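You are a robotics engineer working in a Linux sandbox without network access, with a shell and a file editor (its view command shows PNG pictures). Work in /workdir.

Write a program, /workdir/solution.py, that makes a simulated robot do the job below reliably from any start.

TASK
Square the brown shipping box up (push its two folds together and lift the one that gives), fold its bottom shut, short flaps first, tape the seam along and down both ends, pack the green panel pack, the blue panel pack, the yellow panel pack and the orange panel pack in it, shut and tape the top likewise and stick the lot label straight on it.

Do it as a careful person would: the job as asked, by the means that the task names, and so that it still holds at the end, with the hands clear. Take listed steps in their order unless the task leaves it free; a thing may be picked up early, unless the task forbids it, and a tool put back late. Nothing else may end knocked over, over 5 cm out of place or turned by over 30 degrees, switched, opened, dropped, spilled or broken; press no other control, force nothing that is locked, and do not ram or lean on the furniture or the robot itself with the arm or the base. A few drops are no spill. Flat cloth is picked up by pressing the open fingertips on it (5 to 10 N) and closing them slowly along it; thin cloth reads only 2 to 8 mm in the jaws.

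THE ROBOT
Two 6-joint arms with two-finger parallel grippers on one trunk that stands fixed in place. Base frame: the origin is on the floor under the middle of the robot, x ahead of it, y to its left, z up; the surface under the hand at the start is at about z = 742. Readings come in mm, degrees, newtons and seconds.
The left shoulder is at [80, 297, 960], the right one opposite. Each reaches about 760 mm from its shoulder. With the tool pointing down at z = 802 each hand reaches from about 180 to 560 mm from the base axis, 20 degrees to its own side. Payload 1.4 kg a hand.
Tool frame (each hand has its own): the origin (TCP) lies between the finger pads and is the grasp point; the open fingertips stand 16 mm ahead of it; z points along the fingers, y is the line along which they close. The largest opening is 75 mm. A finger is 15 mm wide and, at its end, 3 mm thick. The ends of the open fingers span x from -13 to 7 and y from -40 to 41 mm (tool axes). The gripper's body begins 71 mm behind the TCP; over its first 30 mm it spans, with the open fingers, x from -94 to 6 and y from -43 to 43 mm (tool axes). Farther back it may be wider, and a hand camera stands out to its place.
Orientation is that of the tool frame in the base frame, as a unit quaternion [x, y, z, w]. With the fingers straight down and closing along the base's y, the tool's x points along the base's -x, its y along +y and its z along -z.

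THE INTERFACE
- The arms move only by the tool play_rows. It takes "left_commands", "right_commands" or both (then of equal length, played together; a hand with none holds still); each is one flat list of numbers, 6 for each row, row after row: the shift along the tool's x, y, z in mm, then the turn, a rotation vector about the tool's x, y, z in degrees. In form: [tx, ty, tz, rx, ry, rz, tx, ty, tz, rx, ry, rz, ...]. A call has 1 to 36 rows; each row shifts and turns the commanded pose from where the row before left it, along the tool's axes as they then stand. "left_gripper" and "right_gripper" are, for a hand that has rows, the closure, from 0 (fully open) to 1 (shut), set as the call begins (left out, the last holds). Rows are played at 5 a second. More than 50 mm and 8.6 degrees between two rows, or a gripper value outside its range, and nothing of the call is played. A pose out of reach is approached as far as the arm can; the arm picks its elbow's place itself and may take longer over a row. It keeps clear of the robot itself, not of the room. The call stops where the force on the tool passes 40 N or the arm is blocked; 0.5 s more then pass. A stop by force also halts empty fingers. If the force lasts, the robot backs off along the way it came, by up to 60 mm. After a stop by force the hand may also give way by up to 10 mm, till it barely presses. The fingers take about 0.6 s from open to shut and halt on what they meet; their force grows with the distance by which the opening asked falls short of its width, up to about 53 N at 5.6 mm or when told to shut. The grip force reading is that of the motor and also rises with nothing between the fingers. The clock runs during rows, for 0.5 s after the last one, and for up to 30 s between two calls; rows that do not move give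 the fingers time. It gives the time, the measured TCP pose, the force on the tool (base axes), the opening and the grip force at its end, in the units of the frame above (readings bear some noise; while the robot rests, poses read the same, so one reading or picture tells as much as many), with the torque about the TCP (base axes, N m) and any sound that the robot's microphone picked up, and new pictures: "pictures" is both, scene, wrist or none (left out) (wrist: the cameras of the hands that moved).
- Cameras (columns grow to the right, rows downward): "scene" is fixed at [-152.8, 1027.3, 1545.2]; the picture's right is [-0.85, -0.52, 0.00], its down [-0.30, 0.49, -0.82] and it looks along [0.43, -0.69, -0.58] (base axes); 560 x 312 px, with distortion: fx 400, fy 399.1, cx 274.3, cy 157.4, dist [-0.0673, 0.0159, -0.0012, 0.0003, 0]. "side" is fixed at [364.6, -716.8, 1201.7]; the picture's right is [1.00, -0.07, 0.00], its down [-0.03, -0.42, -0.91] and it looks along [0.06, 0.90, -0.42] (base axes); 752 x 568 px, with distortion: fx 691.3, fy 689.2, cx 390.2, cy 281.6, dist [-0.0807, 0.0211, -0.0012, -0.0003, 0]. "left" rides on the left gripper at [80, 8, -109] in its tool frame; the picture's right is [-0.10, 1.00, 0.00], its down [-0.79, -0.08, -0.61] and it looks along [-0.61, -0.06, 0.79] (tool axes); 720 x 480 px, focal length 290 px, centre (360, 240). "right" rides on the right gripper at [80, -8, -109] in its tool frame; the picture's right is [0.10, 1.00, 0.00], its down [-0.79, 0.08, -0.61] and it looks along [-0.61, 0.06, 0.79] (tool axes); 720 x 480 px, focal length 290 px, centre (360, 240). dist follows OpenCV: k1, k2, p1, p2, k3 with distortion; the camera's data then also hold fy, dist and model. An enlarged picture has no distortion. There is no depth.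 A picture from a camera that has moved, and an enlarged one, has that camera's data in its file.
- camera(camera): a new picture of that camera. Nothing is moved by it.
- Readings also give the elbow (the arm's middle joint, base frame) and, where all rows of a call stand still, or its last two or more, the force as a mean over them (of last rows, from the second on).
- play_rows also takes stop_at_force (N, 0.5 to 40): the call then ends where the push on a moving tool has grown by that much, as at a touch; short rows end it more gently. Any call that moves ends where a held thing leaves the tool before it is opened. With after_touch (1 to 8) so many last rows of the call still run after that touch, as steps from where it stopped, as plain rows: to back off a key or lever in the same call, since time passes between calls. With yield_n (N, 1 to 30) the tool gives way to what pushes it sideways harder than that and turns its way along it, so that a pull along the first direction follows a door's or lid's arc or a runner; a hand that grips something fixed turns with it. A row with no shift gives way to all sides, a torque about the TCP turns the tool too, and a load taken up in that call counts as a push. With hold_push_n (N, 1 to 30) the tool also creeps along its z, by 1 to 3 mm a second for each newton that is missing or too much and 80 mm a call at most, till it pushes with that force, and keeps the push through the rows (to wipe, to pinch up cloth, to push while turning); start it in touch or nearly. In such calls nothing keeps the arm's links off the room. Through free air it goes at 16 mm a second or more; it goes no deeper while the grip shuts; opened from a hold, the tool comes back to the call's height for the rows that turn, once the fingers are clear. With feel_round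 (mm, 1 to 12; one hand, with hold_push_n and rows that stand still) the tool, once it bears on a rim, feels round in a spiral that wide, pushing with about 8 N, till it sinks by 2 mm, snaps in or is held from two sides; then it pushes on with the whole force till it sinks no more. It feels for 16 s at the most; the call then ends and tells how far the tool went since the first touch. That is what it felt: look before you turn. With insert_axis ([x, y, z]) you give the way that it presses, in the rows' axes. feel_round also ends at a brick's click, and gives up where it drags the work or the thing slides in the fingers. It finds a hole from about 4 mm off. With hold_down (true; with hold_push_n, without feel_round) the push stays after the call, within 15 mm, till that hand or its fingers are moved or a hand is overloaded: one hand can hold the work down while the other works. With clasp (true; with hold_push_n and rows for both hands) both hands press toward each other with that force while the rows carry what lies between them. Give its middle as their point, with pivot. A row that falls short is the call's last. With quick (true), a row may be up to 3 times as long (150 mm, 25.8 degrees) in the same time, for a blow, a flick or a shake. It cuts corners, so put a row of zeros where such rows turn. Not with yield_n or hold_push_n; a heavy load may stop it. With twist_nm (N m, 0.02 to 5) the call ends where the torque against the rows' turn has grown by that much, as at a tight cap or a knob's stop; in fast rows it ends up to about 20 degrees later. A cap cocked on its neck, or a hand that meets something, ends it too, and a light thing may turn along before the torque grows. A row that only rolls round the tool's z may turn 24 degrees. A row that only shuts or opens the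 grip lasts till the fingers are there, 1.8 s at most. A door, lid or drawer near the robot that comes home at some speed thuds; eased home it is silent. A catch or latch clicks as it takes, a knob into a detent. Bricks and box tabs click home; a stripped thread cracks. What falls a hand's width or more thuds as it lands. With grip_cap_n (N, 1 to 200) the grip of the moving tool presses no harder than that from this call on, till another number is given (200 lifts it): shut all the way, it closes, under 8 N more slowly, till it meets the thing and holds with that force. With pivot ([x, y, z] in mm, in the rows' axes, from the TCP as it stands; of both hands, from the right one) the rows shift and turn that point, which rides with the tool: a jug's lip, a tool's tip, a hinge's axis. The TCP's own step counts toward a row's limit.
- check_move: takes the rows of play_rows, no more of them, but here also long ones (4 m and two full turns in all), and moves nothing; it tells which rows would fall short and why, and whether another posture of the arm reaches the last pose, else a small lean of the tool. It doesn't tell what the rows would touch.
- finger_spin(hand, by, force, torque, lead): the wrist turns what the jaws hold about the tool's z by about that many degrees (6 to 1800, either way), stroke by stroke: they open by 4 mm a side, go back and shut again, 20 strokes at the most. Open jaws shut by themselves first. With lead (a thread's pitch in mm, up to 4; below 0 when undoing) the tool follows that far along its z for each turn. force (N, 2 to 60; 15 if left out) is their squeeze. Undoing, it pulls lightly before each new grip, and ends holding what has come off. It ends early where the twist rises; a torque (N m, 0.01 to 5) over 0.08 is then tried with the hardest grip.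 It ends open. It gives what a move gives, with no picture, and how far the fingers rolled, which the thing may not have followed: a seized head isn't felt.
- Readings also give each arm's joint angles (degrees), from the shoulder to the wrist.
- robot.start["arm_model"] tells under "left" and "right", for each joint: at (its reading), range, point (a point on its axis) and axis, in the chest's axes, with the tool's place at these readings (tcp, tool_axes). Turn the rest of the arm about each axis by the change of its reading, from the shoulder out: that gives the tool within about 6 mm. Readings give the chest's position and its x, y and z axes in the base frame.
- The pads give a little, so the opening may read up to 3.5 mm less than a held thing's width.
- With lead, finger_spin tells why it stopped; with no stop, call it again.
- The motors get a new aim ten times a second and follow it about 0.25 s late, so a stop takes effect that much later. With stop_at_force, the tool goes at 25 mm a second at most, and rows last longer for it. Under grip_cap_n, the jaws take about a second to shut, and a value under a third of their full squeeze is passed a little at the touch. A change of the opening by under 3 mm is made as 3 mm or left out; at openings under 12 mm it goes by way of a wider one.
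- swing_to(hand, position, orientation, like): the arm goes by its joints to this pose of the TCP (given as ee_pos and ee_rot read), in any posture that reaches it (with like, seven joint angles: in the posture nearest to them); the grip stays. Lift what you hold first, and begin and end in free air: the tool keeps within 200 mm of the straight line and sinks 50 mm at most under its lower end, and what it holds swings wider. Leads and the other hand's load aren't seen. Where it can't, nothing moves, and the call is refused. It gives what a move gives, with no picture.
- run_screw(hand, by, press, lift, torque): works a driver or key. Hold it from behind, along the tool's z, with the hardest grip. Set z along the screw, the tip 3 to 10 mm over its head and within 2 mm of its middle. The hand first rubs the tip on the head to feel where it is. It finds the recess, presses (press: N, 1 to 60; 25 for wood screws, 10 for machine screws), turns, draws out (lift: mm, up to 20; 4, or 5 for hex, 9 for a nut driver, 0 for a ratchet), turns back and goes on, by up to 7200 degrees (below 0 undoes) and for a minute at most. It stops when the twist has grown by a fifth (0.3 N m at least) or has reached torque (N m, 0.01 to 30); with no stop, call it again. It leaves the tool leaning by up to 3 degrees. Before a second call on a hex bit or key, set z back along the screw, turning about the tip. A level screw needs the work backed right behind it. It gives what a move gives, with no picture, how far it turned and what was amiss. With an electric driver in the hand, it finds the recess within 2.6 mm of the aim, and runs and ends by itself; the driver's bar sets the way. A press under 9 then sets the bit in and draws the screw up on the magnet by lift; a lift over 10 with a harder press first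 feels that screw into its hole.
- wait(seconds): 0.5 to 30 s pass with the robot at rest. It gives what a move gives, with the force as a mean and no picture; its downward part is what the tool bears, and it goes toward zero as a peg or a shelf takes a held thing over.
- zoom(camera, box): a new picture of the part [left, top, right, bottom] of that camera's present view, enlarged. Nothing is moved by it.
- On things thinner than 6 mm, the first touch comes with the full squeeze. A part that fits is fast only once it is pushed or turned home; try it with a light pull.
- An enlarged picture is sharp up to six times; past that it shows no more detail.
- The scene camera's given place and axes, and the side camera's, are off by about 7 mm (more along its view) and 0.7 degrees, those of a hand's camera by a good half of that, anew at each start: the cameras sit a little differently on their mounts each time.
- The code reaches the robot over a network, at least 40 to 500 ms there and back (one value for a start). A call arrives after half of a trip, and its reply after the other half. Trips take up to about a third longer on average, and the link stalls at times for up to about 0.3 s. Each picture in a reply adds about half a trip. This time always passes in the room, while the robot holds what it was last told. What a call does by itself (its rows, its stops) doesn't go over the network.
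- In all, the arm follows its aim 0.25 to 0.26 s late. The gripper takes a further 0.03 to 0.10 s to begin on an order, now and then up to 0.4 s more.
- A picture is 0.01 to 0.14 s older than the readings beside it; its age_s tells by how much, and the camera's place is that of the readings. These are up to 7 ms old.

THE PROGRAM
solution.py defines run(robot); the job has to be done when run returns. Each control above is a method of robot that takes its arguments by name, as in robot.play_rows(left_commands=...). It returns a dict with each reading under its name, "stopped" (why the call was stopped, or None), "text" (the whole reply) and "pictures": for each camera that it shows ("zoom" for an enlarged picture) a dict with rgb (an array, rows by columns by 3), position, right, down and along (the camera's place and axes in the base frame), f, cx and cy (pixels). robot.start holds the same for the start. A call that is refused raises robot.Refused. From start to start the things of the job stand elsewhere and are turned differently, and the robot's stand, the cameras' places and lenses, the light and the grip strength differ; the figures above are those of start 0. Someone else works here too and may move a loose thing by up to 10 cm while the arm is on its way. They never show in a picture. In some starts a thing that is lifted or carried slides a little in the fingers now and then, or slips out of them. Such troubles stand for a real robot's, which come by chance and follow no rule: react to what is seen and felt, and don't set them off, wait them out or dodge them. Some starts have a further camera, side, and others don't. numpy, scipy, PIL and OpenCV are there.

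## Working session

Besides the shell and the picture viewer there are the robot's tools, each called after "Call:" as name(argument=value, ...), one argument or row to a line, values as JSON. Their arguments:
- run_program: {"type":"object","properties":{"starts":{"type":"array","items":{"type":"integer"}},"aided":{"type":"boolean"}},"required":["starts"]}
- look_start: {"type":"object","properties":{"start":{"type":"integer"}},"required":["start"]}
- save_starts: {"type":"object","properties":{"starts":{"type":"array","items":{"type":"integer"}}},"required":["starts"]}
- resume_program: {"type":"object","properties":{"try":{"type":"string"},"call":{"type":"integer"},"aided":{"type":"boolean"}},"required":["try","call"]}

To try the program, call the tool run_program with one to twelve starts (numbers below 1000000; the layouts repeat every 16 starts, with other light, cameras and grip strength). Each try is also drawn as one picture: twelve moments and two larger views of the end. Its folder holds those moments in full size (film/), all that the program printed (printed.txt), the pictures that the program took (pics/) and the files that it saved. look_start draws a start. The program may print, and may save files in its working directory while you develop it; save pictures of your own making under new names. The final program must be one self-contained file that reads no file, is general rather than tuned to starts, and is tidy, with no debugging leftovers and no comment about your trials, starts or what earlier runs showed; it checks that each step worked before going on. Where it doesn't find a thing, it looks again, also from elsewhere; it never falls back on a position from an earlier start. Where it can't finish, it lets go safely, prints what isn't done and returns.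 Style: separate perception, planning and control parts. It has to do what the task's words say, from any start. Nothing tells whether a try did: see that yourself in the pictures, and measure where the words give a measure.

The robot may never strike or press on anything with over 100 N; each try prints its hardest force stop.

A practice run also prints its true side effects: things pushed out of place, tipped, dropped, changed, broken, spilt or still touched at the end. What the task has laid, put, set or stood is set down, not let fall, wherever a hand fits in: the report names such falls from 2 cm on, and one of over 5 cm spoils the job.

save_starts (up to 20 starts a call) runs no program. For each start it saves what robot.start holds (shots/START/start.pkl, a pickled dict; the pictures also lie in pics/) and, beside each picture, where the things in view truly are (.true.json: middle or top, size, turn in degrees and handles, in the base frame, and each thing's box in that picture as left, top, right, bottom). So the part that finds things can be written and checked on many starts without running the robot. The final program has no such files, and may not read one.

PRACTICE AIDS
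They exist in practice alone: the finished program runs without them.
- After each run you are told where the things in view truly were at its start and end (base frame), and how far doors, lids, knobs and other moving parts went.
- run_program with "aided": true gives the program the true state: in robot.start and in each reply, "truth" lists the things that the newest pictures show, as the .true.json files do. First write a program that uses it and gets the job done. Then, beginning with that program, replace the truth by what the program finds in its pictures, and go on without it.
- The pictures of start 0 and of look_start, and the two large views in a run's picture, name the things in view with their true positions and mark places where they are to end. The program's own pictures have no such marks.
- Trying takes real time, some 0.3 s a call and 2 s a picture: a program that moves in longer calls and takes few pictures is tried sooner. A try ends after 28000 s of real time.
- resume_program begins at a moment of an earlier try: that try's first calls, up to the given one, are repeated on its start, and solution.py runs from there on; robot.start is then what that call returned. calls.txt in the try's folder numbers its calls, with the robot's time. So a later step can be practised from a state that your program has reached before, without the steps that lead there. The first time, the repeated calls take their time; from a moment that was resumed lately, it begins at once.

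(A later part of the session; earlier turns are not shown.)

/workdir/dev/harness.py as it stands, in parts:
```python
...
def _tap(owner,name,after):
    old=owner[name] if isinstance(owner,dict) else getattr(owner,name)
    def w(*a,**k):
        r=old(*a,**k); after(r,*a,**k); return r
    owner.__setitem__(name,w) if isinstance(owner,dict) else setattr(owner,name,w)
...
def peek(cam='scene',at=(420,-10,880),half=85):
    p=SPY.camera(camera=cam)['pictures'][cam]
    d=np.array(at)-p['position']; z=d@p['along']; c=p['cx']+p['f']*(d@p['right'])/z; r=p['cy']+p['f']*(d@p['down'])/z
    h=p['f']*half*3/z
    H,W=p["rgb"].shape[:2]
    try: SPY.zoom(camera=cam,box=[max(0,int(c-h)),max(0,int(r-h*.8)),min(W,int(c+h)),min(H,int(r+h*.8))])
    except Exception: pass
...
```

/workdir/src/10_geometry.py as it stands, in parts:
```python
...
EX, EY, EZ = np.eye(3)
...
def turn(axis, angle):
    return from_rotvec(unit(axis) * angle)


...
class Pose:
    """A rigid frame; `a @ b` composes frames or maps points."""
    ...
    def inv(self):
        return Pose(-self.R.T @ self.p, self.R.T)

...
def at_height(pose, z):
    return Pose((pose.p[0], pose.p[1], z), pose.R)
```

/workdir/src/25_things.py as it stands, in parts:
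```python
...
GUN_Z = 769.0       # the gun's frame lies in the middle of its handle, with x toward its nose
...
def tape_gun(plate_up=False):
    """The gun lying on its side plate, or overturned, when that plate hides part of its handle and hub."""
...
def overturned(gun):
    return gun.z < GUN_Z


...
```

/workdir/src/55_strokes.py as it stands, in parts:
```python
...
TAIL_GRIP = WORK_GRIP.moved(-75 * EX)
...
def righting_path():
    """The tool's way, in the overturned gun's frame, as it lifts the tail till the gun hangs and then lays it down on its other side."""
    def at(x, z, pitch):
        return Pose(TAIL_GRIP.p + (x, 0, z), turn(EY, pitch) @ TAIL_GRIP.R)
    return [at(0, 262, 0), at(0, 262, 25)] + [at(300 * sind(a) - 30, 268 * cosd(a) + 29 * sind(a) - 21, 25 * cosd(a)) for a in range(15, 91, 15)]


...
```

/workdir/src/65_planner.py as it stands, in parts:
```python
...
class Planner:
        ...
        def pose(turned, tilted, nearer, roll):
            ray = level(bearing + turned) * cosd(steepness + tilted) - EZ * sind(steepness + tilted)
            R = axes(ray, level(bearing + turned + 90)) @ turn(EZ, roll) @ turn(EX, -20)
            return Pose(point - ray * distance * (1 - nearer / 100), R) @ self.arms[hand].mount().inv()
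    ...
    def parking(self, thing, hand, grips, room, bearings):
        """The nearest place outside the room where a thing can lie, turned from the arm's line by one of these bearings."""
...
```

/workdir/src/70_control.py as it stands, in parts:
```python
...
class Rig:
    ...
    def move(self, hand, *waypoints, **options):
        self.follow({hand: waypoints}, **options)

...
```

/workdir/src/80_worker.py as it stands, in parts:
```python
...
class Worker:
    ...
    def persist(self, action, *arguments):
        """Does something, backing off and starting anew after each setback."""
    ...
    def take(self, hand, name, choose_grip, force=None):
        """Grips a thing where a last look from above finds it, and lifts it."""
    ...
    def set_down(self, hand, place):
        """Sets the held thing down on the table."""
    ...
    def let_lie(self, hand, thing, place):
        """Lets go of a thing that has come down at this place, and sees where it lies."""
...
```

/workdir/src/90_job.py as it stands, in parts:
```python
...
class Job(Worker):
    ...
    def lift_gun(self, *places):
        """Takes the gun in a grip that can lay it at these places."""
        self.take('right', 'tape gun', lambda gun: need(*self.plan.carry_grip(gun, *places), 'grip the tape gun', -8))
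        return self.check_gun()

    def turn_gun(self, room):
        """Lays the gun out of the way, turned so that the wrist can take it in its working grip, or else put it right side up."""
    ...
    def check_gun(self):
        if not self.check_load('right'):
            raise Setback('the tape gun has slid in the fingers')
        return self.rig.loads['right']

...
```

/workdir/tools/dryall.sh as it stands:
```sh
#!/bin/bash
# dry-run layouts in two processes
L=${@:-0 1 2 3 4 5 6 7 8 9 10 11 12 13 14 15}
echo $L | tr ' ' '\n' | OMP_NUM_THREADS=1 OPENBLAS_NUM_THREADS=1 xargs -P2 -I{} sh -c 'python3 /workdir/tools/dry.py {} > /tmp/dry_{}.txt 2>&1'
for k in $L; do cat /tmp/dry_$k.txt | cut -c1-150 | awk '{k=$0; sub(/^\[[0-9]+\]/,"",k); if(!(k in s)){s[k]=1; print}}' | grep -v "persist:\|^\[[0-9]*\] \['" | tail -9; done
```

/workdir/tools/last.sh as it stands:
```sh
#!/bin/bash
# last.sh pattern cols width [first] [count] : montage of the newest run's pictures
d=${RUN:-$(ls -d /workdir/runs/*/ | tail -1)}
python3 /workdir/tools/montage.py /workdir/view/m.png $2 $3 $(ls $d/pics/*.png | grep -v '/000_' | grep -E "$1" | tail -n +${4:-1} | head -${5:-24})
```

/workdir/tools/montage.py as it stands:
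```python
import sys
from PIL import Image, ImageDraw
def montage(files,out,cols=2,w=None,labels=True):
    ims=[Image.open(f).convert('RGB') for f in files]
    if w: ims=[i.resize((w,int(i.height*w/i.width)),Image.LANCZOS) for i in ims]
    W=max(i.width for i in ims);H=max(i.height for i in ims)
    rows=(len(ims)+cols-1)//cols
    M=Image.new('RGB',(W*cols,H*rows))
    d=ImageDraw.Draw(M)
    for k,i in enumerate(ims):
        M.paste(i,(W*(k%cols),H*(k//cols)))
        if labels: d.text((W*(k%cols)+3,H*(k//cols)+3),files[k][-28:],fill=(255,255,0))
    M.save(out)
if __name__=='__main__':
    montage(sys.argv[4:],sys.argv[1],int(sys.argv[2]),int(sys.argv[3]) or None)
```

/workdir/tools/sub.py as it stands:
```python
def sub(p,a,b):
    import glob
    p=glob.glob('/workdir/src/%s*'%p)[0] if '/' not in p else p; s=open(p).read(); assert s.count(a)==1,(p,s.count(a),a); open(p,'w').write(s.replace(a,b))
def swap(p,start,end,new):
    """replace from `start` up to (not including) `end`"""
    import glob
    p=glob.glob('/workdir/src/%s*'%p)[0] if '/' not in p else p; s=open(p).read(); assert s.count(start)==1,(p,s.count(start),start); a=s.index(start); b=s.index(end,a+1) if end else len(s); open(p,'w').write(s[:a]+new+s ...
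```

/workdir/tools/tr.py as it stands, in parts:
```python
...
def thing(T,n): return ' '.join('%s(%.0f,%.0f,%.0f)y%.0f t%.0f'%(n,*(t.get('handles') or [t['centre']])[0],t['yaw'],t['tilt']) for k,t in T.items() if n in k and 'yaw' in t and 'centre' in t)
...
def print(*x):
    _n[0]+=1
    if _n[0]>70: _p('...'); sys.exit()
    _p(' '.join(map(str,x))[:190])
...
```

```bash
cd /workdir && cat > dev/x8.py <<'EOF'
def main(job):
    SPY.step=4; self=job
    _tap(Worker,'let_lie',lambda r,*a:peek(at=tuple(r.pose.p),half=100))
    def park():
        load=job.lift_gun()
        job.set_down('right', job.plan.parking(load.thing,'right',[load.grip,TAIL_GRIP,*righting_path()[1::3]],job.room,(-120,-135)))
    job.persist(park)
    self.take('right', 'tape gun', lambda gun: TAIL_GRIP, 10)
    load = self.rig.loads['right']
    load.centre, path = 0 * EZ, [load.thing.source @ pose for pose in righting_path()]
    for p in path:
        self.rig.move('right', p, step=12); peek(at=tuple(load.thing.source@(100,0,80)),half=90)
        print(job.rig.reading['right_width'],job.rig.reading['right_force'])
    self.let_lie('right', tape_gun(True), at_height(path[-1] @ Pose(R=turn(EZ, 180)) @ TAIL_GRIP.inv(), GUN_Z))
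    g=job.persist(job.upright_gun)
    print(g.pose.p,g.pose.yaw)
EOF
./build.py 103_165:240 dev/x8.py; sed -n 1,188p src/70_control.py
```

```text
resume 103_start165 call 240 step 4
# ======================================================================================
# Control: moving the hands
# ======================================================================================

ROWS_PER_CALL = 36


class Rig:
    """Moves the hands by their true poses and keeps the latest readings."""

    def __init__(self, robot):
        self.robot, self.reading = robot, robot.start
        self.arms = {hand: Arm(hand) for hand in HANDS}
        self.aim = {hand: self.read_pose(hand) for hand in HANDS}
        self.last = dict.fromkeys(HANDS)
        self.loads = dict.fromkeys(HANDS)
        self.unsure = dict.fromkeys(HANDS, False)

    def read_pose(self, hand):
        return Pose(self.reading[hand + '_ee_pos'], Rotation.from_quat(self.reading[hand + '_ee_rot']).as_matrix())

    def angles(self, hand):
        return np.array(self.reading[hand + '_joint angles'])[[0, 1, 3, 4, 5, 6]]

    def asked(self, hand):
        return self.arms[hand].inverse(self.aim[hand])[0]

    def opening(self, hand):
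        return self.reading[hand + '_width']

    def torques(self, hand):
        """Outside torques on the joints, from how far the motors trail their command."""
        return np.clip((self.angles(hand) - self.asked(hand)) / JOINT_GIVE, -3, 3)

    def tool(self, hand):
        """Where the tool truly is."""
        return self.arms[hand].correction(self.angles(hand), self.torques(hand)) @ self.read_pose(hand)

    def weight(self, hand):
        return Step(None).forces(self.loads[hand])

    def target(self, hand):
        """The true pose that the present command stands for."""
        return self.last[hand].pose if self.last[hand] else self.arms[hand].pose_at(self.asked(hand), self.weight(hand))

    def angles_for(self, hand, goal):
        step = as_step(goal)
        return self.arms[hand].angles_for(step.pose, step.forces(self.loads[hand]))

    def look(self, *hands):
        """New pictures from these hands' cameras, once they have come to rest."""
        self.play({hand: [self.aim[hand]] for hand in hands}, pictures='wrist')
        return [View(self.reading['pictures'][hand], self.arms[hand], self.angles(hand), self.opening(hand), self.torques(hand),
                     Body(self.arms[OTHER[hand]], self.opening(OTHER[hand])).spheres(self.angles(OTHER[hand]))) for hand in hands]

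    def call(self, control, **arguments):
        try:
            self.reading = getattr(self.robot, control)(**arguments)
        except self.robot.Refused as refusal:
            self.last = dict.fromkeys(HANDS)
            raise Setback('a move was refused (%s)' % refusal) from refusal

    def play(self, commands, openings=None, **options):
        """Plays commanded poses, one a row."""
        count = max(map(len, commands.values()))
        commands = {hand: poses + poses[-1:] * (count - len(poses)) for hand, poses in commands.items()}
        for first in range(0, count, ROWS_PER_CALL):
            parts = {hand: [self.aim[hand]] + poses[first:first + ROWS_PER_CALL] for hand, poses in commands.items()}
            arguments = {hand + '_gripper': 1 - float(mm) / WIDEST for hand, mm in (openings or {}).items() if mm is not None}
            for hand, poses in parts.items():
                steps = [a.inv() @ b for a, b in zip(poses, poses[1:])]
                arguments[hand + '_commands'] = [float(x) for step in steps for x in (*step.p, *to_rotvec(step.R))]
            self.call('play_rows', **arguments, **options)
            self.aim.update({hand: poses[-1] for hand, poses in parts.items()})
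            stopped = self.reading['stopped']
            if stopped or 'hand out of reach' in self.reading['text']:
                for hand, poses in parts.items():
                    self.doubt_aim(hand, stopped and self.aim_after_stop(hand, poses))
                    if re.search(hand + ' hand.*left the tool', stopped or ''):
                        self.loads[hand] = None
                raise Setback('a move was ' + (stopped or 'out of reach').split(';')[0])

    def doubt_aim(self, hand, likely=None):
        """Takes the command to be this pose, or else the one that would hold the free arm where it is."""
        arm, q = self.arms[hand], self.angles(hand)
        self.aim[hand] = likely or arm.forward(q - JOINT_GIVE * arm.torques(q, self.weight(hand)))
        self.last[hand], self.unsure[hand] = None, True

    def aim_after_stop(self, hand, poses):
        """A touch leaves the command on the rows' line, as far along as the tool got; other stops leave it at the tool."""
        if 'now the measured one' in self.reading['stopped']:
            return self.read_pose(hand)
        named = re.search(r'row (\d+)', self.reading['stopped'])
        last = min(int(named.group(1)), len(poses) - 1) if named else len(poses) - 1
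        first = max(last - 3, 0) if named else 0
        line = [poses[i].blend(poses[i + 1], part) for i in range(first, last) for part in np.linspace(0, 1, 11)]
        now = self.read_pose(hand)
        return min(line[::-1] or poses[:1], key=lambda pose: np.hypot(*(pose.gap(now) * vec(1, 3))))

    def resync(self, hand):
        """In free air: makes the robot's commanded pose the known one again."""
        aim, self.unsure[hand] = self.aim[hand], False
        self.call('swing_to', hand=hand, position=aim.p.tolist(), orientation=Rotation.from_matrix(aim.R).as_quat().tolist(),
                  like=list(self.reading[hand + '_joint angles']))

    def follow(self, paths, openings=None, step=30, spin=6, rest=0, **options):
        """Leads the hands through their waypoints together, `step` mm and `spin` degrees a row at most."""
        at = {hand: self.last[hand] or Step(self.target(hand)) for hand in paths}
        drift = {hand: self.asked(hand) - self.angles_for(hand, at[hand])[0] for hand in paths}
        commands = {hand: [] for hand in paths}
        for i in range(max(map(len, paths.values()))):
            to = {hand: as_step(path[min(i, len(path) - 1)]) for hand, path in paths.items()}
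            count = 1
            for hand in paths:
                now, then = (commands[hand] or [self.aim[hand]])[-1], self.arms[hand].forward(self.angles_for(hand, to[hand])[0])
                count = max(count, int(np.ceil(np.max(now.gap(then) / vec(step, spin)))))
            for hand in paths:
                for part in np.arange(1, count + 1) / count:
                    q = self.angles_for(hand, at[hand].blend(to[hand], part))[0] + drift[hand] * (1 - part) * (i == 0)
                    commands[hand].append(self.arms[hand].command(q))
            at = to
        self.last.update(at)
        self.play({hand: poses + poses[-1:] * rest for hand, poses in commands.items()}, openings, **options)

    def move(self, hand, *waypoints, **options):
        self.follow({hand: waypoints}, **options)

    def shift(self, hand, by, **options):
        self.move(hand, self.target(hand).moved(by), **options)

    def grip(self, hand, opening, rows=3, **options):
        self.play({hand: [self.aim[hand]] * rows}, {hand: opening}, **options)

    def overshoot(self, hand):
        """How far the pressing point of the tool lies beyond its intended place, along its push."""
        step = self.last[hand]
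        return (self.tool(hand) @ step.at - step.pose @ step.at) @ unit(step.push)

    def sweep(self, routes, openings=None, pace=1.0):
        """Leads the arms by their joints through lists of joint angles."""
        commands = {}
        for hand, route in routes.items():
            if self.unsure[hand]:
                self.resync(hand)
            arm = self.arms[hand]
            commands[hand], at, self.last[hand] = [], self.asked(hand), None
            for q in route:
                probe = [arm.command(at + (q - at) * part) for part in np.linspace(0, 1, 21)]
                count = int(np.ceil(max(1, 20 * np.max([a.gap(b) / vec(42, 8) / pace for a, b in zip(probe, probe[1:])]))))
                commands[hand] += [arm.command(at + (q - at) * (k + 1) / count) for k in range(count)]
                commands[hand] += commands[hand][-1:] * (q is not route[-1])
                at = q
        self.play(commands, openings)

    def body(self, hand, opening=None):
        return Body(self.arms[hand], self.opening(hand) if opening is None else opening, self.loads[hand] and self.loads[hand].spheres)

    def spheres(self, hand):
        return self.body(hand).spheres(self.angles(hand))

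    def travel(self, hand, goal, blocks, opening=None):
        """Takes a hand through free air to a pose, clear of the blocks and of the other arm."""
        arm, pose, space = self.arms[hand], as_step(goal).pose, Space(blocks, self.spheres(OTHER[hand]))
        ends = arm.angles_for(self.target(hand))[0], arm.angles_for(pose)[0]
        before = self.opening(hand)
        after = before if opening is None else opening
        tight = abs(after - before) > 8 and min(space.clearance(self.body(hand, max(before, after)), q) for q in ends) < 12
        if tight and after < before:
            self.grip(hand, after, 2)
        route = find_route(self.body(hand, min(before, after) if tight else max(before, after)), space, *ends)
        route = [q - JOINT_GIVE * arm.torques(q, self.weight(hand)) for q in route[:-1]] + [self.angles_for(hand, pose)[0]]
        self.sweep({hand: route}, None if tight else {hand: opening}, .7 if self.loads[hand] else 1)
        if self.tool(hand).gap(pose)[0] > 25:
            self.doubt_aim(hand)
            raise Setback('something holds the %s arm back' % hand)
        if tight and after > before:
            self.grip(hand, after, 2)

    def settle(self, hand, tolerance=1.0, goal=None):
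        """Nudges a resting hand until it is truly where it was sent."""
        goal = goal or self.target(hand)
        for _ in range(2):
            tool, target = self.tool(hand), self.target(hand)
            if not tolerance < np.max(tool.gap(goal) / vec(1, .7)) < 10:
                break
            self.move(hand, Pose(target.p + goal.p - tool.p, goal.R @ tool.R.T @ target.R))
```

Call:
resume_program(
  try="103_start165",
  call=240,
  aided=true,
)

```text
start 165: the program ran to its end; ended at 696 s after 223 calls; force stops 0; side effects: lot gun is still touched; picture: runs/105_start165/film.png
truly, at the start (base frame, mm): brown shipping box middle [485.0, 28.0, 744.0], turned -90.0 degrees; green panel pack middle [349.0, 305.0, 760.0], turned 62.0 degrees; brown shipping box inside top [441.0, 28.0, 820.0], turned -90.0 degrees; blue panel pack middle [552.0, 241.0, 760.0], turned -32.0 degrees; yellow panel pack middle [434.0, -283.0, 761.0], turned 116.0 degrees; orange panel pack middle [535.0, -287.0, 760.0], turned 172.0 degrees; lot label middle [458.0, 355.0, 815.0], turned -66.0 degrees; brown shipping box back bottom flap middle [397.0, -122.0, 753.0], turned to 0.0 degrees (shut 90.0, open 0.0); brown shipping box back wall middle [486.0, -122.0, 753.0], turned to 178.0 degrees (shut 90.0, open 0.0); brown shipping box right wall middle [486.0, -157.0, 746.0], turned to 2.0 degrees (shut 90.0, open 0.0); brown shipping box front bottom flap middle [397.0, 28.0, 744.0], turned to 0.0 degrees (shut 90.0, open 0.0); brown shipping box left bottom flap middle [400.0, 63.0, 750.0], turned to 0.0 degrees (shut 90.0, open 0.0); brown shipping box back top flap middle [575.0, -121.0, 753.0], turned to 0.0 degrees (shut 90.0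, open 0.0); brown shipping box left wall middle [485.0, 63.0, 750.0], turned to 2.0 degrees (shut 90.0, open 0.0); label feeder middle [493.0, 371.0, 777.0], turned -66.0 degrees; brown shipping box front top flap middle [574.0, 29.0, 744.0], turned to 0.0 degrees (shut 90.0, open 0.0)
truly, at the end (base frame, mm): brown shipping box middle [365.0, -56.0, 868.0], turned -44.0 degrees; green panel pack middle [349.0, 305.0, 760.0], turned 62.0 degrees; brown shipping box inside top [418.0, -1.0, 913.0], turned -44.0 degrees; blue panel pack middle [552.0, 240.0, 760.0], turned -32.0 degrees; yellow panel pack middle [421.0, -241.0, 762.0], turned 104.0 degrees; orange panel pack middle [341.0, -381.0, 760.0], turned 153.0 degrees; lot label middle [458.0, 355.0, 815.0], turned -66.0 degrees; red tape gun middle [398.0, -454.0, 815.0], turned 63.0 degrees; brown shipping box left wall middle [340.0, 74.0, 868.0], turned to 87.4 degrees (shut 90.0, open 0.0); label feeder middle [493.0, 371.0, 777.0], turned -66.0 degrees; brown shipping box left bottom flap middle [366.0, 47.0, 914.0], turned to 92.3 degrees (shut 90.0, open 0.0); brown shipping box left top flap middle [340.0, 74.0, 784.0], turned to -0.0 degrees (shut 90.0, open 0.0); brown shipping box back bottom flap middle [449.0, 22.0, 919.0], turned to 90.2 degrees (shut 90.0, open 0.0); brown shipping box back wall middle [476.0, 50.0, 868.0], turned to 92.6 degrees (shut 90.0, open 0.0); brown shipping box front bottom flap middle [391.0, -29.0, 919.0], turned to 90.3 degrees (shut 90.0, open 0.0)
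truly, parts that move: brown shipping box back bottom flap turns from 90 (shut) to 0 (open) degrees: 0 at the start, 0 to 90.2 on the way, 90.2 at the end; brown shipping box back wall turns from 90 (shut) to 0 (open) degrees: 178 at the start, 92.6 to 178 on the way, 92.6 at the end; brown shipping box right wall turns from 90 (shut) to 0 (open) degrees: 2 at the start, 2 to 87.4 on the way, 87.4 at the end; brown shipping box front bottom flap turns from 90 (shut) to 0 (open) degrees: 0 at the start, 0 to 90.3 on the way, 90.3 at the end; brown shipping box left bottom flap turns from 90 (shut) to 0 (open) degrees: 0 at the start, 0 to 92.3 on the way, 92.3 at the end; brown shipping box back top flap turns from 90 (shut) to 0 (open) degrees: 0 at the start, 0 to 0 on the way, 0 at the end; brown shipping box left wall turns from 90 (shut) to 0 (open) degrees: 2 at the start, 2 to 87.4 on the way, 87.4 at the end; brown shipping box front top flap turns from 90 (shut) to 0 (open) degrees: 0 at the start, 0 to 1.1 on the way, 1.1 at the end
[283] 23.1 [-4.1, 0.5, -3.5]
[286] 22.1 [1.8, -0.7, -1.7]
[289] 22.1 [-0.4, 0.8, 4.0]
[292] 25.5 [-0.8, 0.4, 6.5]
[295] 30.2 [-0.2, -0.2, 0.1]
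[298] 27.8 [-1.5, 1.0, -1.1]
[301] 24.7 [-0.7, 0.5, -1.1]
[304] 24.4 [-2.8, 0.5, 0.1]
[326] Trying again: the tape gun has slid in the fingers.
[354] Trying again: the tape gun has slid in the fingers.
[381] Trying again: the tape gun has slid in the fingers.
[409] Trying again: the tape gun has slid in the fingers.
[436] Trying again: the tape gun has slid in the fingers.
[463] EXC step 4 Setback('the tape gun has slid in the fingers')
[463] ['persist:1961', 'upright_gun:2488', 'turn_gun:2481', 'lift_gun:2477', 'check_gun:2520']
```

```bash
cd /workdir && tools/last.sh zoom 4 400; python3 tools/tr.py 105 165 265 340 -t gun | cut -c1-170
```

```text
265 494s park>set_down>let_lie    gun(498,-402,769)y-132 t0
       see tape gun [ 496.  -398.7  769.7] -132.1 [] share 0.96 doubt 1.09
270 500s main>take    
       see tape gun [ 500.5 -396.3  769.3] -132.2 [] share 1.0 doubt 1.63
277 512s main>take>grip R   gun(497,-401,769)y-132 t0
279 513s main>take>check_load    
       load False [-30.   0.   0.]
280 515s main>take R   gun(487,-408,819)y-131 t12
281 519s main R   gun(537,-397,938)y-127 t47
283 519s main>peek    
       PRINT 23.1 [-4.1, 0.5, -3.5]
284 522s main R   gun(512,-373,984)y-130 t77
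286 522s main>peek    
       PRINT 22.1 [1.8, -0.7, -1.7]
287 524s main R   gun(490,-401,986)y-131 t80
289 524s main>peek    
       PRINT 22.1 [-0.4, 0.8, 4.0]
290 526s main R   gun(455,-452,986)y152 t90
292 526s main>peek    gun(454,-452,986)y152 t90
       PRINT 25.5 [-0.8, 0.4, 6.5]
293 529s main R   gun(418,-475,945)y74 t123
295 529s main>peek    
       PRINT 30.2 [-0.2, -0.2, 0.1]
296 531s main R   gun(390,-499,894)y69 t142
298 531s main>peek    
       PRINT 27.8 [-1.5, 1.0, -1.1]
299 534s main R   gun(380,-514,840)y65 t159
301 534s main>peek    
       PRINT 24.7 [-0.7, 0.5, -1.1]
302 536s main R   gun(374,-521,781)y64 t174
304 536s main>peek    
       PRINT 24.4 [-2.8, 0.5, 0.1]
305 537s let_lie>release>shift R   gun(372,-520,777)y63 t176
306 538s let_lie>release>grip R   gun(367,-521,761)y63 t176
309 540s main>let_lie    
       see tape gun [ 364.  -520.   761.3] 63.1 [] share 0.92 doubt 1.46
311 540s main>peek    
       need grip the tape gun 10.0
314 546s turn_gun>lift_gun>take    
       see tape gun [ 361.4 -523.4  761.4] 63.7 [] share 0.9 doubt 2.37
321 555s lift_gun>take>grip R   gun(366,-521,761)y63 t176
323 556s lift_gun>take>check_load    
       load False [9. 0. 0.]
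324 559s turn_gun>lift_gun>take R   gun(360,-520,813)y63 t178
326 560s lift_gun>check_gun>check_load    
       load False [9. 0. 0.] | PRINT Trying again: the tape gun has slid in the fingers.
327 562s main>recover LR   gun(355,-519,860)y63 t177
328 562s set_down>go>travel R   gun(361,-522,869)y63 t178
330 563s recover>set_down>check_load    
       load False [9. 0. 0.]
331 566s main>recover>set_down R   gun(363,-523,773)y63 t178
332 568s main>recover>set_down R   gun(362,-523,764)y63 t178
334 570s let_lie>release>grip R   gun(362,-523,761)y63 t176
337 572s recover>set_down>let_lie    
       see tape gun [ 356.7 -524.6  761.1] 63.2 [] share 0.82 doubt 2.41
339 572s recover>set_down>peek    
       need grip the tape gun 10.0
```

View /workdir/view/m.png

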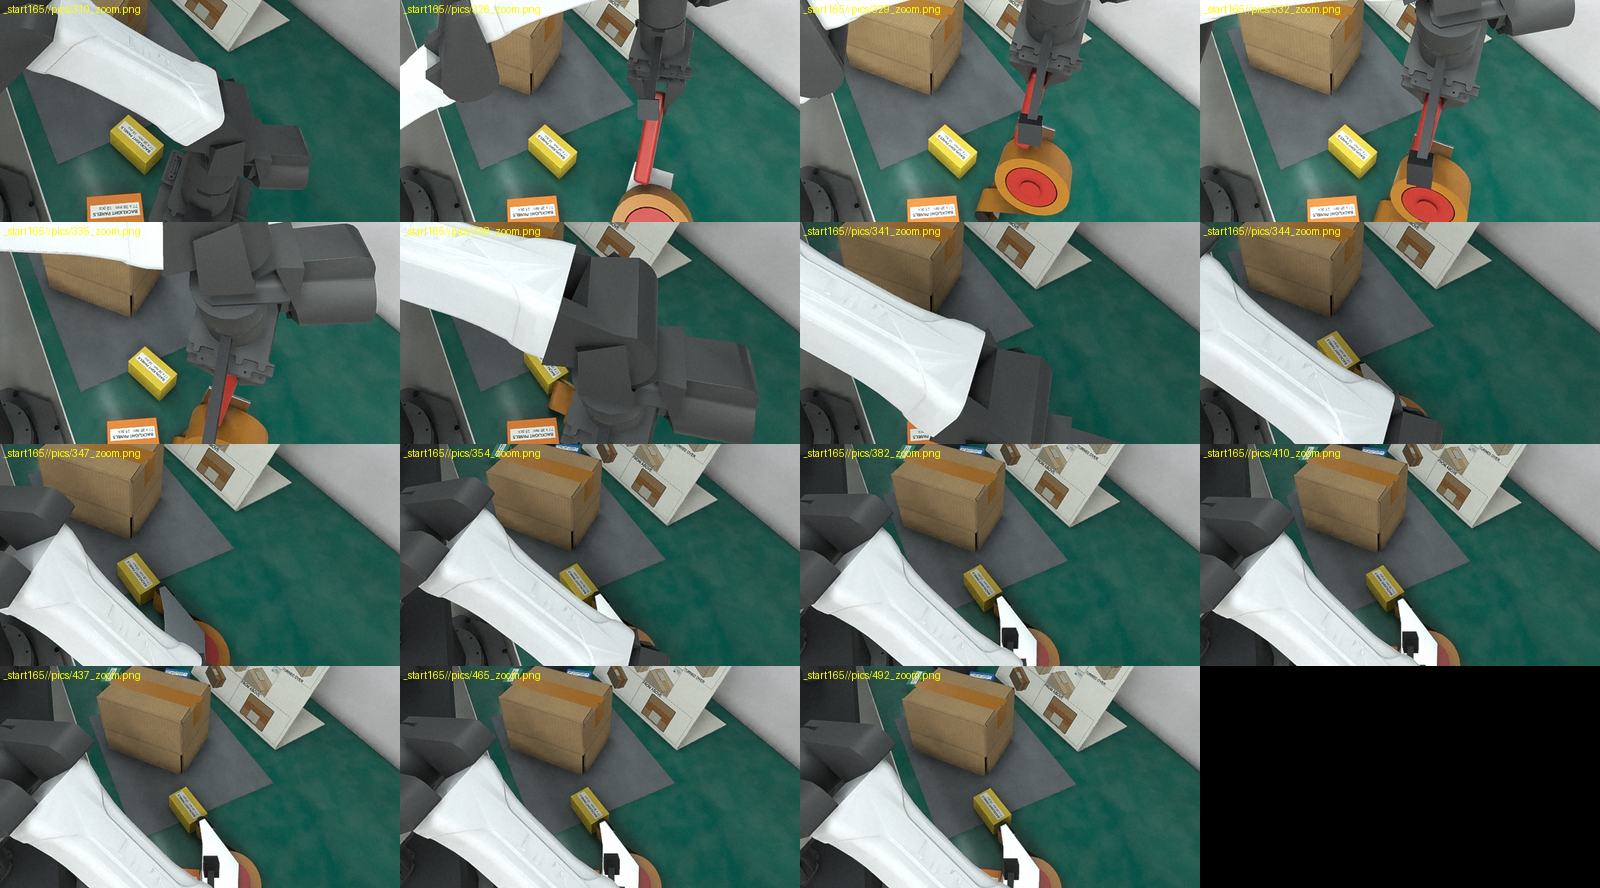

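```bash
cd /workdir && cat > /tmp/e.py <<'EOF'
exec(open('/workdir/tools/sub.py').read())
sub('90','''        return self.check_gun()

    def turn_gun''','''        load = self.rig.loads['right']
        return load if overturned(load.thing) else self.check_gun()

    def turn_gun''')
EOF
python3 /tmp/e.py
cat > dev/x8.py <<'EOF'
def main(job):
    SPY.step=4; self=job
    _tap(Worker,'let_lie',lambda r,*a:peek(at=tuple(r.pose.p),half=100))
    g=job.persist(job.upright_gun)
    print(g.pose.p,g.pose.yaw)
    job.persist(job.return_gun)
EOF
./build.py 105_165:311 dev/x8.py
```

```text
resume 105_start165 call 311 step 4
```

Call:
resume_program(
  try="105_start165",
  call=311,
  aided=true,
)

```text
start 165: the program ran to its end; ended at 640 s after 75 calls; force stops 0; side effects: none; picture: runs/106_start165/film.png
truly, at the start (base frame, mm): brown shipping box middle [485.0, 28.0, 744.0], turned -90.0 degrees; green panel pack middle [349.0, 305.0, 760.0], turned 62.0 degrees; brown shipping box inside top [441.0, 28.0, 820.0], turned -90.0 degrees; blue panel pack middle [552.0, 241.0, 760.0], turned -32.0 degrees; yellow panel pack middle [434.0, -283.0, 761.0], turned 116.0 degrees; orange panel pack middle [535.0, -287.0, 760.0], turned 172.0 degrees; lot label middle [458.0, 355.0, 815.0], turned -66.0 degrees; brown shipping box back bottom flap middle [397.0, -122.0, 753.0], turned to 0.0 degrees (shut 90.0, open 0.0); brown shipping box back wall middle [486.0, -122.0, 753.0], turned to 178.0 degrees (shut 90.0, open 0.0); brown shipping box right wall middle [486.0, -157.0, 746.0], turned to 2.0 degrees (shut 90.0, open 0.0); brown shipping box front bottom flap middle [397.0, 28.0, 744.0], turned to 0.0 degrees (shut 90.0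, open 0.0); brown shipping box left bottom flap middle [400.0, 63.0, 750.0], turned to 0.0 degrees (shut 90.0, open 0.0); brown shipping box back top flap middle [575.0, -121.0, 753.0], turned to 0.0 degrees (shut 90.0, open 0.0); brown shipping box left wall middle [485.0, 63.0, 750.0], turned to 2.0 degrees (shut 90.0, open 0.0); label feeder middle [493.0, 371.0, 777.0], turned -66.0 degrees; brown shipping box front top flap middle [574.0, 29.0, 744.0], turned to 0.0 degrees (shut 90.0, open 0.0)
truly, at the end (base frame, mm): brown shipping box middle [365.0, -56.0, 868.0], turned -44.0 degrees; green panel pack middle [349.0, 305.0, 760.0], turned 62.0 degrees; brown shipping box inside top [418.0, -1.0, 913.0], turned -44.0 degrees; blue panel pack middle [552.0, 240.0, 760.0], turned -32.0 degrees; yellow panel pack middle [432.0, -279.0, 761.0], turned 120.0 degrees; orange panel pack middle [361.0, -383.0, 760.0], turned 165.0 degrees; lot label middle [458.0, 355.0, 815.0], turned -66.0 degrees; red tape gun middle [547.0, -430.0, 769.0], turned 10.0 degrees; brown shipping box left wall middle [340.0, 74.0, 868.0], turned to 87.4 degrees (shut 90.0, open 0.0); label feeder middle [493.0, 371.0, 777.0], turned -66.0 degrees; brown shipping box left bottom flap middle [366.0, 47.0, 914.0], turned to 92.3 degrees (shut 90.0, open 0.0); brown shipping box right top flap middle [501.0, -81.0, 784.0], turned to -0.0 degrees (shut 90.0, open 0.0); brown shipping box left top flap middle [340.0, 74.0, 784.0], turned to -0.0 degrees (shut 90.0, open 0.0); brown shipping box right wall middle [501.0, -81.0, 868.0], turned to 87.4 degrees (shut 90.0, open 0.0); brown shipping box back bottom flap middle [449.0, 22.0, 919.0], turned to 90.2 degrees (shut 90.0, open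 0.0); brown shipping box back wall middle [476.0, 50.0, 868.0], turned to 92.6 degrees (shut 90.0, open 0.0)
truly, parts that move: brown shipping box back bottom flap turns from 90 (shut) to 0 (open) degrees: 0 at the start, 0 to 90.2 on the way, 90.2 at the end; brown shipping box back wall turns from 90 (shut) to 0 (open) degrees: 178 at the start, 92.6 to 178 on the way, 92.6 at the end; brown shipping box right wall turns from 90 (shut) to 0 (open) degrees: 2 at the start, 2 to 87.4 on the way, 87.4 at the end; brown shipping box front bottom flap turns from 90 (shut) to 0 (open) degrees: 0 at the start, 0 to 90.3 on the way, 90.3 at the end; brown shipping box left bottom flap turns from 90 (shut) to 0 (open) degrees: 0 at the start, 0 to 92.3 on the way, 92.3 at the end; brown shipping box back top flap turns from 90 (shut) to 0 (open) degrees: 0 at the start, 0 to 0 on the way, 0 at the end; brown shipping box left wall turns from 90 (shut) to 0 (open) degrees: 2 at the start, 2 to 87.4 on the way, 87.4 at the end; brown shipping box front top flap turns from 90 (shut) to 0 (open) degrees: 0 at the start, 0 to 1.1 on the way, 1.1 at the end
[360] [ 347.4 -602.2  769. ] 8.418193082604471
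```

```bash
cd /workdir
./build.py; timeout 570 tools/dryall.sh 2>&1 | tail -24 | cut -c1-200
```

```text
== layout 8
[451] reached step 16 t 1087.5
   cpu 32
== layout 9
[487] reached step 16 t 1139.7
   cpu 32
== layout 10
[493] reached step 16 t 1156.9
   cpu 30
== layout 11
[470] reached step 16 t 1111.8
   cpu 23
== layout 12
[455] reached step 16 t 1101.7
   cpu 21
== layout 13
[462] reached step 16 t 1109.8
   cpu 34
== layout 14
[473] reached step 16 t 1117.9
   cpu 26
== layout 15
[456] reached step 16 t 1081.6
   cpu 21
```

```bash
cd /workdir && cat tools/dryall.sh; ls /tmp/*.txt /tmp/dry* 2>/dev/null | head; grep -h -c "reached step 16" /tmp/d[12].txt 2>/dev/null
```

```text
#!/bin/bash
# dry-run layouts in two processes
L=${@:-0 1 2 3 4 5 6 7 8 9 10 11 12 13 14 15}
echo $L | tr ' ' '\n' | OMP_NUM_THREADS=1 OPENBLAS_NUM_THREADS=1 xargs -P2 -I{} sh -c 'python3 /workdir/tools/dry.py {} > /tmp/dry_{}.txt 2>&1'
for k in $L; do cat /tmp/dry_$k.txt | cut -c1-150 | awk '{k=$0; sub(/^\[[0-9]+\]/,"",k); if(!(k in s)){s[k]=1; print}}' | grep -v "persist:\|^\[[0-9]*\] \['" | tail -9; done
/tmp/a.txt
/tmp/b.txt
/tmp/dry_0.txt
/tmp/dry_0.txt
/tmp/dry_1.txt
/tmp/dry_1.txt
/tmp/dry_10.txt
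/tmp/dry_10.txt
/tmp/dry_11.txt
/tmp/dry_11.txt
```

```bash
cd /workdir && grep -L "reached step 16" /tmp/dry_[0-9].txt /tmp/dry_1[0-5].txt; grep -h "Trying" /tmp/dry_[0-9].txt /tmp/dry_1[0-5].txt | head
```

```text
(no output)
```

Call:
run_program(
  starts=[180,181,182,183,184,185,186,187,188,189,190,191],
  aided=true,
)

```text
start 180: the program ran to its end; ended at 1191 s after 694 calls; force stops 0; side effects: none; picture: runs/107_start180/film.png
truly, at the start (base frame, mm): brown shipping box middle [442.0, -61.0, 744.0], turned -100.0 degrees; green panel pack middle [276.0, 236.0, 760.0], turned 158.0 degrees; brown shipping box inside top [398.0, -53.0, 820.0], turned -100.0 degrees; blue panel pack middle [307.0, 132.0, 761.0], turned 107.0 degrees; yellow panel pack middle [411.0, -356.0, 761.0], turned -177.0 degrees; orange panel pack middle [556.0, -378.0, 761.0], turned -34.0 degrees; lot label middle [433.0, 298.0, 815.0], turned -97.0 degrees; brown shipping box back bottom flap middle [328.0, -193.0, 753.0], turned to 0.0 degrees (shut 90.0, open 0.0); brown shipping box right bottom flap middle [326.0, -228.0, 746.0], turned to -0.0 degrees (shut 90.0, open 0.0); brown shipping box front bottom flap middle [354.0, -46.0, 744.0], turned to 0.0 degrees (shut 90.0, open 0.0); brown shipping box back wall middle [416.0, -209.0, 753.0], turned to 178.0 degrees (shut 90.0, open 0.0); brown shipping box left bottom flap middle [365.0, -12.0, 750.0], turned to 0.0 degrees (shut 90.0, open 0.0); brown shipping box right wall middle [409.0, -244.0, 746.0], turned to 2.0 degrees (shut 90.0, open 0.0); brown shipping box left wall middle [448.0, -27.0, 750.0], turned to 2.0 degrees (shut 90.0, open 0.0); brown shipping box back top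 flap middle [503.0, -224.0, 753.0], turned to 0.0 degrees (shut 90.0, open 0.0); brown shipping box front top flap middle [529.0, -77.0, 744.0], turned to 0.0 degrees (shut 90.0, open 0.0)
truly, at the end (base frame, mm): brown shipping box middle [437.0, 1.0, 794.0], turned -48.0 degrees; green panel pack middle [405.0, -27.0, 769.0], turned 132.0 degrees; brown shipping box inside top [381.0, -51.0, 750.0], turned -48.0 degrees; blue panel pack middle [364.0, -72.0, 769.0], turned 133.0 degrees; yellow panel pack middle [395.0, -18.0, 809.0], turned -47.0 degrees; orange panel pack middle [348.0, -60.0, 809.0], turned 134.0 degrees; lot label middle [410.0, -31.0, 847.0], turned -138.0 degrees; brown shipping box back top flap middle [357.0, -82.0, 845.0], turned to 90.2 degrees (shut 90.0, open 0.0); brown shipping box back wall middle [328.0, -107.0, 794.0], turned to 92.6 degrees (shut 90.0, open 0.0); label feeder middle [471.0, 294.0, 777.0], turned -97.0 degrees; brown shipping box right wall middle [458.0, -136.0, 794.0], turned to 87.4 degrees (shut 90.0, open 0.0); brown shipping box back bottom flap middle [357.0, -82.0, 744.0], turned to 90.0 degrees (shut 90.0, open 0.0); brown shipping box left wall middle [307.0, 29.0, 794.0], turned to 87.4 degrees (shut 90.0, open 0.0); brown shipping box front top flap middle [409.0, -25.0, 845.0], turned to 90.0 degrees (shut 90.0, open 0.0); brown shipping box left top flap middle [334.0, 2.0, 841.0], turned to 89.9 degrees (shut 90.0, open 0.0); red tape gun middle [501.0, -518.0, 769.0], turned -5.0 degrees
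truly, parts that move: brown shipping box back bottom flap turns from 90 (shut) to 0 (open) degrees: 0 at the start, -0.5 to 90.1 on the way, 90 at the end; brown shipping box right bottom flap turns from 90 (shut) to 0 (open) degrees: -0 at the start, -0 to 169 on the way, 89.7 at the end; brown shipping box front bottom flap turns from 90 (shut) to 0 (open) degrees: 0 at the start, -0.3 to 90.4 on the way, 90 at the end; brown shipping box back wall turns from 90 (shut) to 0 (open) degrees: 178 at the start, 45 to 178 on the way, 92.6 at the end; brown shipping box left bottom flap turns from 90 (shut) to 0 (open) degrees: 0 at the start, 0 to 169.8 on the way, 89.7 at the end; brown shipping box right wall turns from 90 (shut) to 0 (open) degrees: 2 at the start, 2 to 135 on the way, 87.4 at the end; brown shipping box left wall turns from 90 (shut) to 0 (open) degrees: 2 at the start, 2 to 135 on the way, 87.4 at the end; brown shipping box back top flap turns from 90 (shut) to 0 (open) degrees: 0 at the start, -1.1 to 90.3 on the way, 90.2 at the end
[343] Trying again: a move was stopped in row 4 (left hand): the held thing left the tool.
[694] reached step 16 t 1191.2

start 181: the program ran to its end; ended at 1121 s after 612 calls; force stops 0; side effects: none; picture: runs/107_start181/film.png
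truly, at the start (base frame, mm): brown shipping box middle [485.0, 28.0, 744.0], turned -90.0 degrees; green panel pack middle [349.0, 305.0, 760.0], turned 62.0 degrees; brown shipping box inside top [441.0, 28.0, 820.0], turned -90.0 degrees; blue panel pack middle [552.0, 241.0, 760.0], turned -32.0 degrees; yellow panel pack middle [434.0, -283.0, 761.0], turned 116.0 degrees; orange panel pack middle [535.0, -287.0, 760.0], turned 172.0 degrees; lot label middle [458.0, 355.0, 815.0], turned -66.0 degrees; red tape gun middle [551.0, -429.0, 769.0], turned 10.0 degrees; label feeder middle [493.0, 371.0, 777.0], turned -66.0 degrees; brown shipping box right bottom flap middle [401.0, -157.0, 746.0], turned to -0.0 degrees (shut 90.0, open 0.0); brown shipping box right wall middle [486.0, -157.0, 746.0], turned to 2.0 degrees (shut 90.0, open 0.0); brown shipping box back bottom flap middle [397.0, -122.0, 753.0], turned to 0.0 degrees (shut 90.0, open 0.0); brown shipping box back wall middle [486.0, -122.0, 753.0], turned to 178.0 degrees (shut 90.0, open 0.0)
truly, at the end (base frame, mm): brown shipping box middle [485.0, 46.0, 794.0], turned -50.0 degrees; green panel pack middle [448.0, 18.0, 769.0], turned 130.0 degrees; brown shipping box inside top [426.0, -4.0, 750.0], turned -50.0 degrees; blue panel pack middle [405.0, -23.0, 769.0], turned -50.0 degrees; yellow panel pack middle [443.0, 29.0, 809.0], turned 131.0 degrees; orange panel pack middle [394.0, -12.0, 809.0], turned -50.0 degrees; lot label middle [458.0, 19.0, 847.0], turned -139.0 degrees; label feeder middle [493.0, 371.0, 777.0], turned -66.0 degrees; brown shipping box left wall middle [356.0, 79.0, 794.0], turned to 87.4 degrees (shut 90.0, open 0.0); brown shipping box left top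 flap middle [382.0, 51.0, 841.0], turned to 90.0 degrees (shut 90.0, open 0.0); brown shipping box back wall middle [372.0, -58.0, 794.0], turned to 92.6 degrees (shut 90.0, open 0.0); brown shipping box back top flap middle [401.0, -34.0, 845.0], turned to 90.3 degrees (shut 90.0, open 0.0); brown shipping box right top flap middle [474.0, -64.0, 840.0], turned to 92.3 degrees (shut 90.0, open 0.0); red tape gun middle [548.0, -431.0, 769.0], turned 10.0 degrees; brown shipping box right wall middle [500.0, -92.0, 794.0], turned to 87.4 degrees (shut 90.0, open 0.0); brown shipping box left bottom flap middle [382.0, 51.0, 747.0], turned to 89.7 degrees (shut 90.0, open 0.0)
truly, parts that move: brown shipping box right bottom flap turns from 90 (shut) to 0 (open) degrees: -0 at the start, -0 to 170 on the way, 89.7 at the end; brown shipping box right wall turns from 90 (shut) to 0 (open) degrees: 2 at the start, 2 to 135 on the way, 87.4 at the end; brown shipping box back bottom flap turns from 90 (shut) to 0 (open) degrees: 0 at the start, 0 to 90.4 on the way, 90 at the end; brown shipping box back wall turns from 90 (shut) to 0 (open) degrees: 178 at the start, 45 to 178 on the way, 92.6 at the end; brown shipping box back top flap turns from 90 (shut) to 0 (open) degrees: 0 at the start, -0.9 to 90.4 on the way, 90.3 at the end; brown shipping box front bottom flap turns from 90 (shut) to 0 (open) degrees: 0 at the start, 0 to 90.4 on the way, 90 at the end; brown shipping box left bottom flap turns from 90 (shut) to 0 (open) degrees: 0 at the start, 0 to 169.3 on the way, 89.7 at the end; brown shipping box left wall turns from 90 (shut) to 0 (open) degrees: 2 at the start, 2 to 135 on the way, 87.4 at the end
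[612] reached step 16 t 1121.0

start 182: the program ran to its end; ended at 1102 s after 606 calls; force stops 0; side effects: none; picture: runs/107_start182/film.png
truly, at the start (base frame, mm): brown shipping box middle [344.0, -63.0, 744.0], turned -85.0 degrees; green panel pack middle [477.0, 362.0, 760.0], turned -120.0 degrees; brown shipping box inside top [300.0, -67.0, 820.0], turned -85.0 degrees; blue panel pack middle [372.0, 193.0, 760.0], turned -23.0 degrees; yellow panel pack middle [390.0, -347.0, 760.0], turned 9.0 degrees; orange panel pack middle [517.0, -330.0, 761.0], turned -128.0 degrees; lot label middle [567.0, 248.0, 815.0], turned -66.0 degrees; brown shipping box back wall middle [357.0, -212.0, 753.0], turned to 178.0 degrees (shut 90.0, open 0.0); brown shipping box back bottom flap middle [268.0, -220.0, 753.0], turned to 0.0 degrees (shut 90.0, open 0.0); brown shipping box front bottom flap middle [256.0, -71.0, 744.0], turned to 0.0 degrees (shut 90.0, open 0.0); brown shipping box left bottom flap middle [256.0, -35.0, 750.0], turned to 0.0 degrees (shut 90.0, open 0.0); brown shipping box left wall middle [341.0, -28.0, 750.0], turned to 2.0 degrees (shut 90.0, open 0.0); brown shipping box back top flap middle [445.0, -205.0, 753.0], turned to 0.0 degrees (shut 90.0, open 0.0); brown shipping box front top flap middle [433.0, -55.0, 744.0], turned to 0.0 degrees (shut 90.0, open 0.0); brown shipping box left top flap middle [426.0, -21.0, 750.0], turned to 0.0 degrees (shut 90.0, open 0.0); label feeder middle [602.0, 263.0, 777.0], turned -66.0 degrees
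truly, at the end (base frame, mm): brown shipping box middle [464.0, 36.0, 794.0], turned -47.0 degrees; green panel pack middle [429.0, 7.0, 767.0], turned 135.0 degrees; brown shipping box inside top [408.0, -16.0, 750.0], turned -47.0 degrees; blue panel pack middle [386.0, -36.0, 768.0], turned -47.0 degrees; yellow panel pack middle [422.0, 16.0, 808.0], turned 133.0 degrees; orange panel pack middle [375.0, -28.0, 808.0], turned -46.0 degrees; lot label middle [437.0, 6.0, 847.0], turned -138.0 degrees; red tape gun middle [455.0, -481.0, 769.0], turned -8.0 degrees; brown shipping box back wall middle [356.0, -73.0, 794.0], turned to 92.6 degrees (shut 90.0, open 0.0); brown shipping box left wall middle [334.0, 63.0, 794.0], turned to 87.4 degrees (shut 90.0, open 0.0); brown shipping box back top flap middle [384.0, -47.0, 845.0], turned to 90.2 degrees (shut 90.0, open 0.0); brown shipping box left top flap middle [361.0, 37.0, 841.0], turned to 89.9 degrees (shut 90.0, open 0.0); brown shipping box right top flap middle [459.0, -74.0, 840.0], turned to 91.9 degrees (shut 90.0, open 0.0); brown shipping box right wall middle [486.0, -101.0, 794.0], turned to 87.4 degrees (shut 90.0, open 0.0); brown shipping box front top flap middle [436.0, 10.0, 845.0], turned to 90.0 degrees (shut 90.0, open 0.0); brown shipping box back bottom flap middle [384.0, -47.0, 744.0], turned to 90.0 degrees (shut 90.0, open 0.0)
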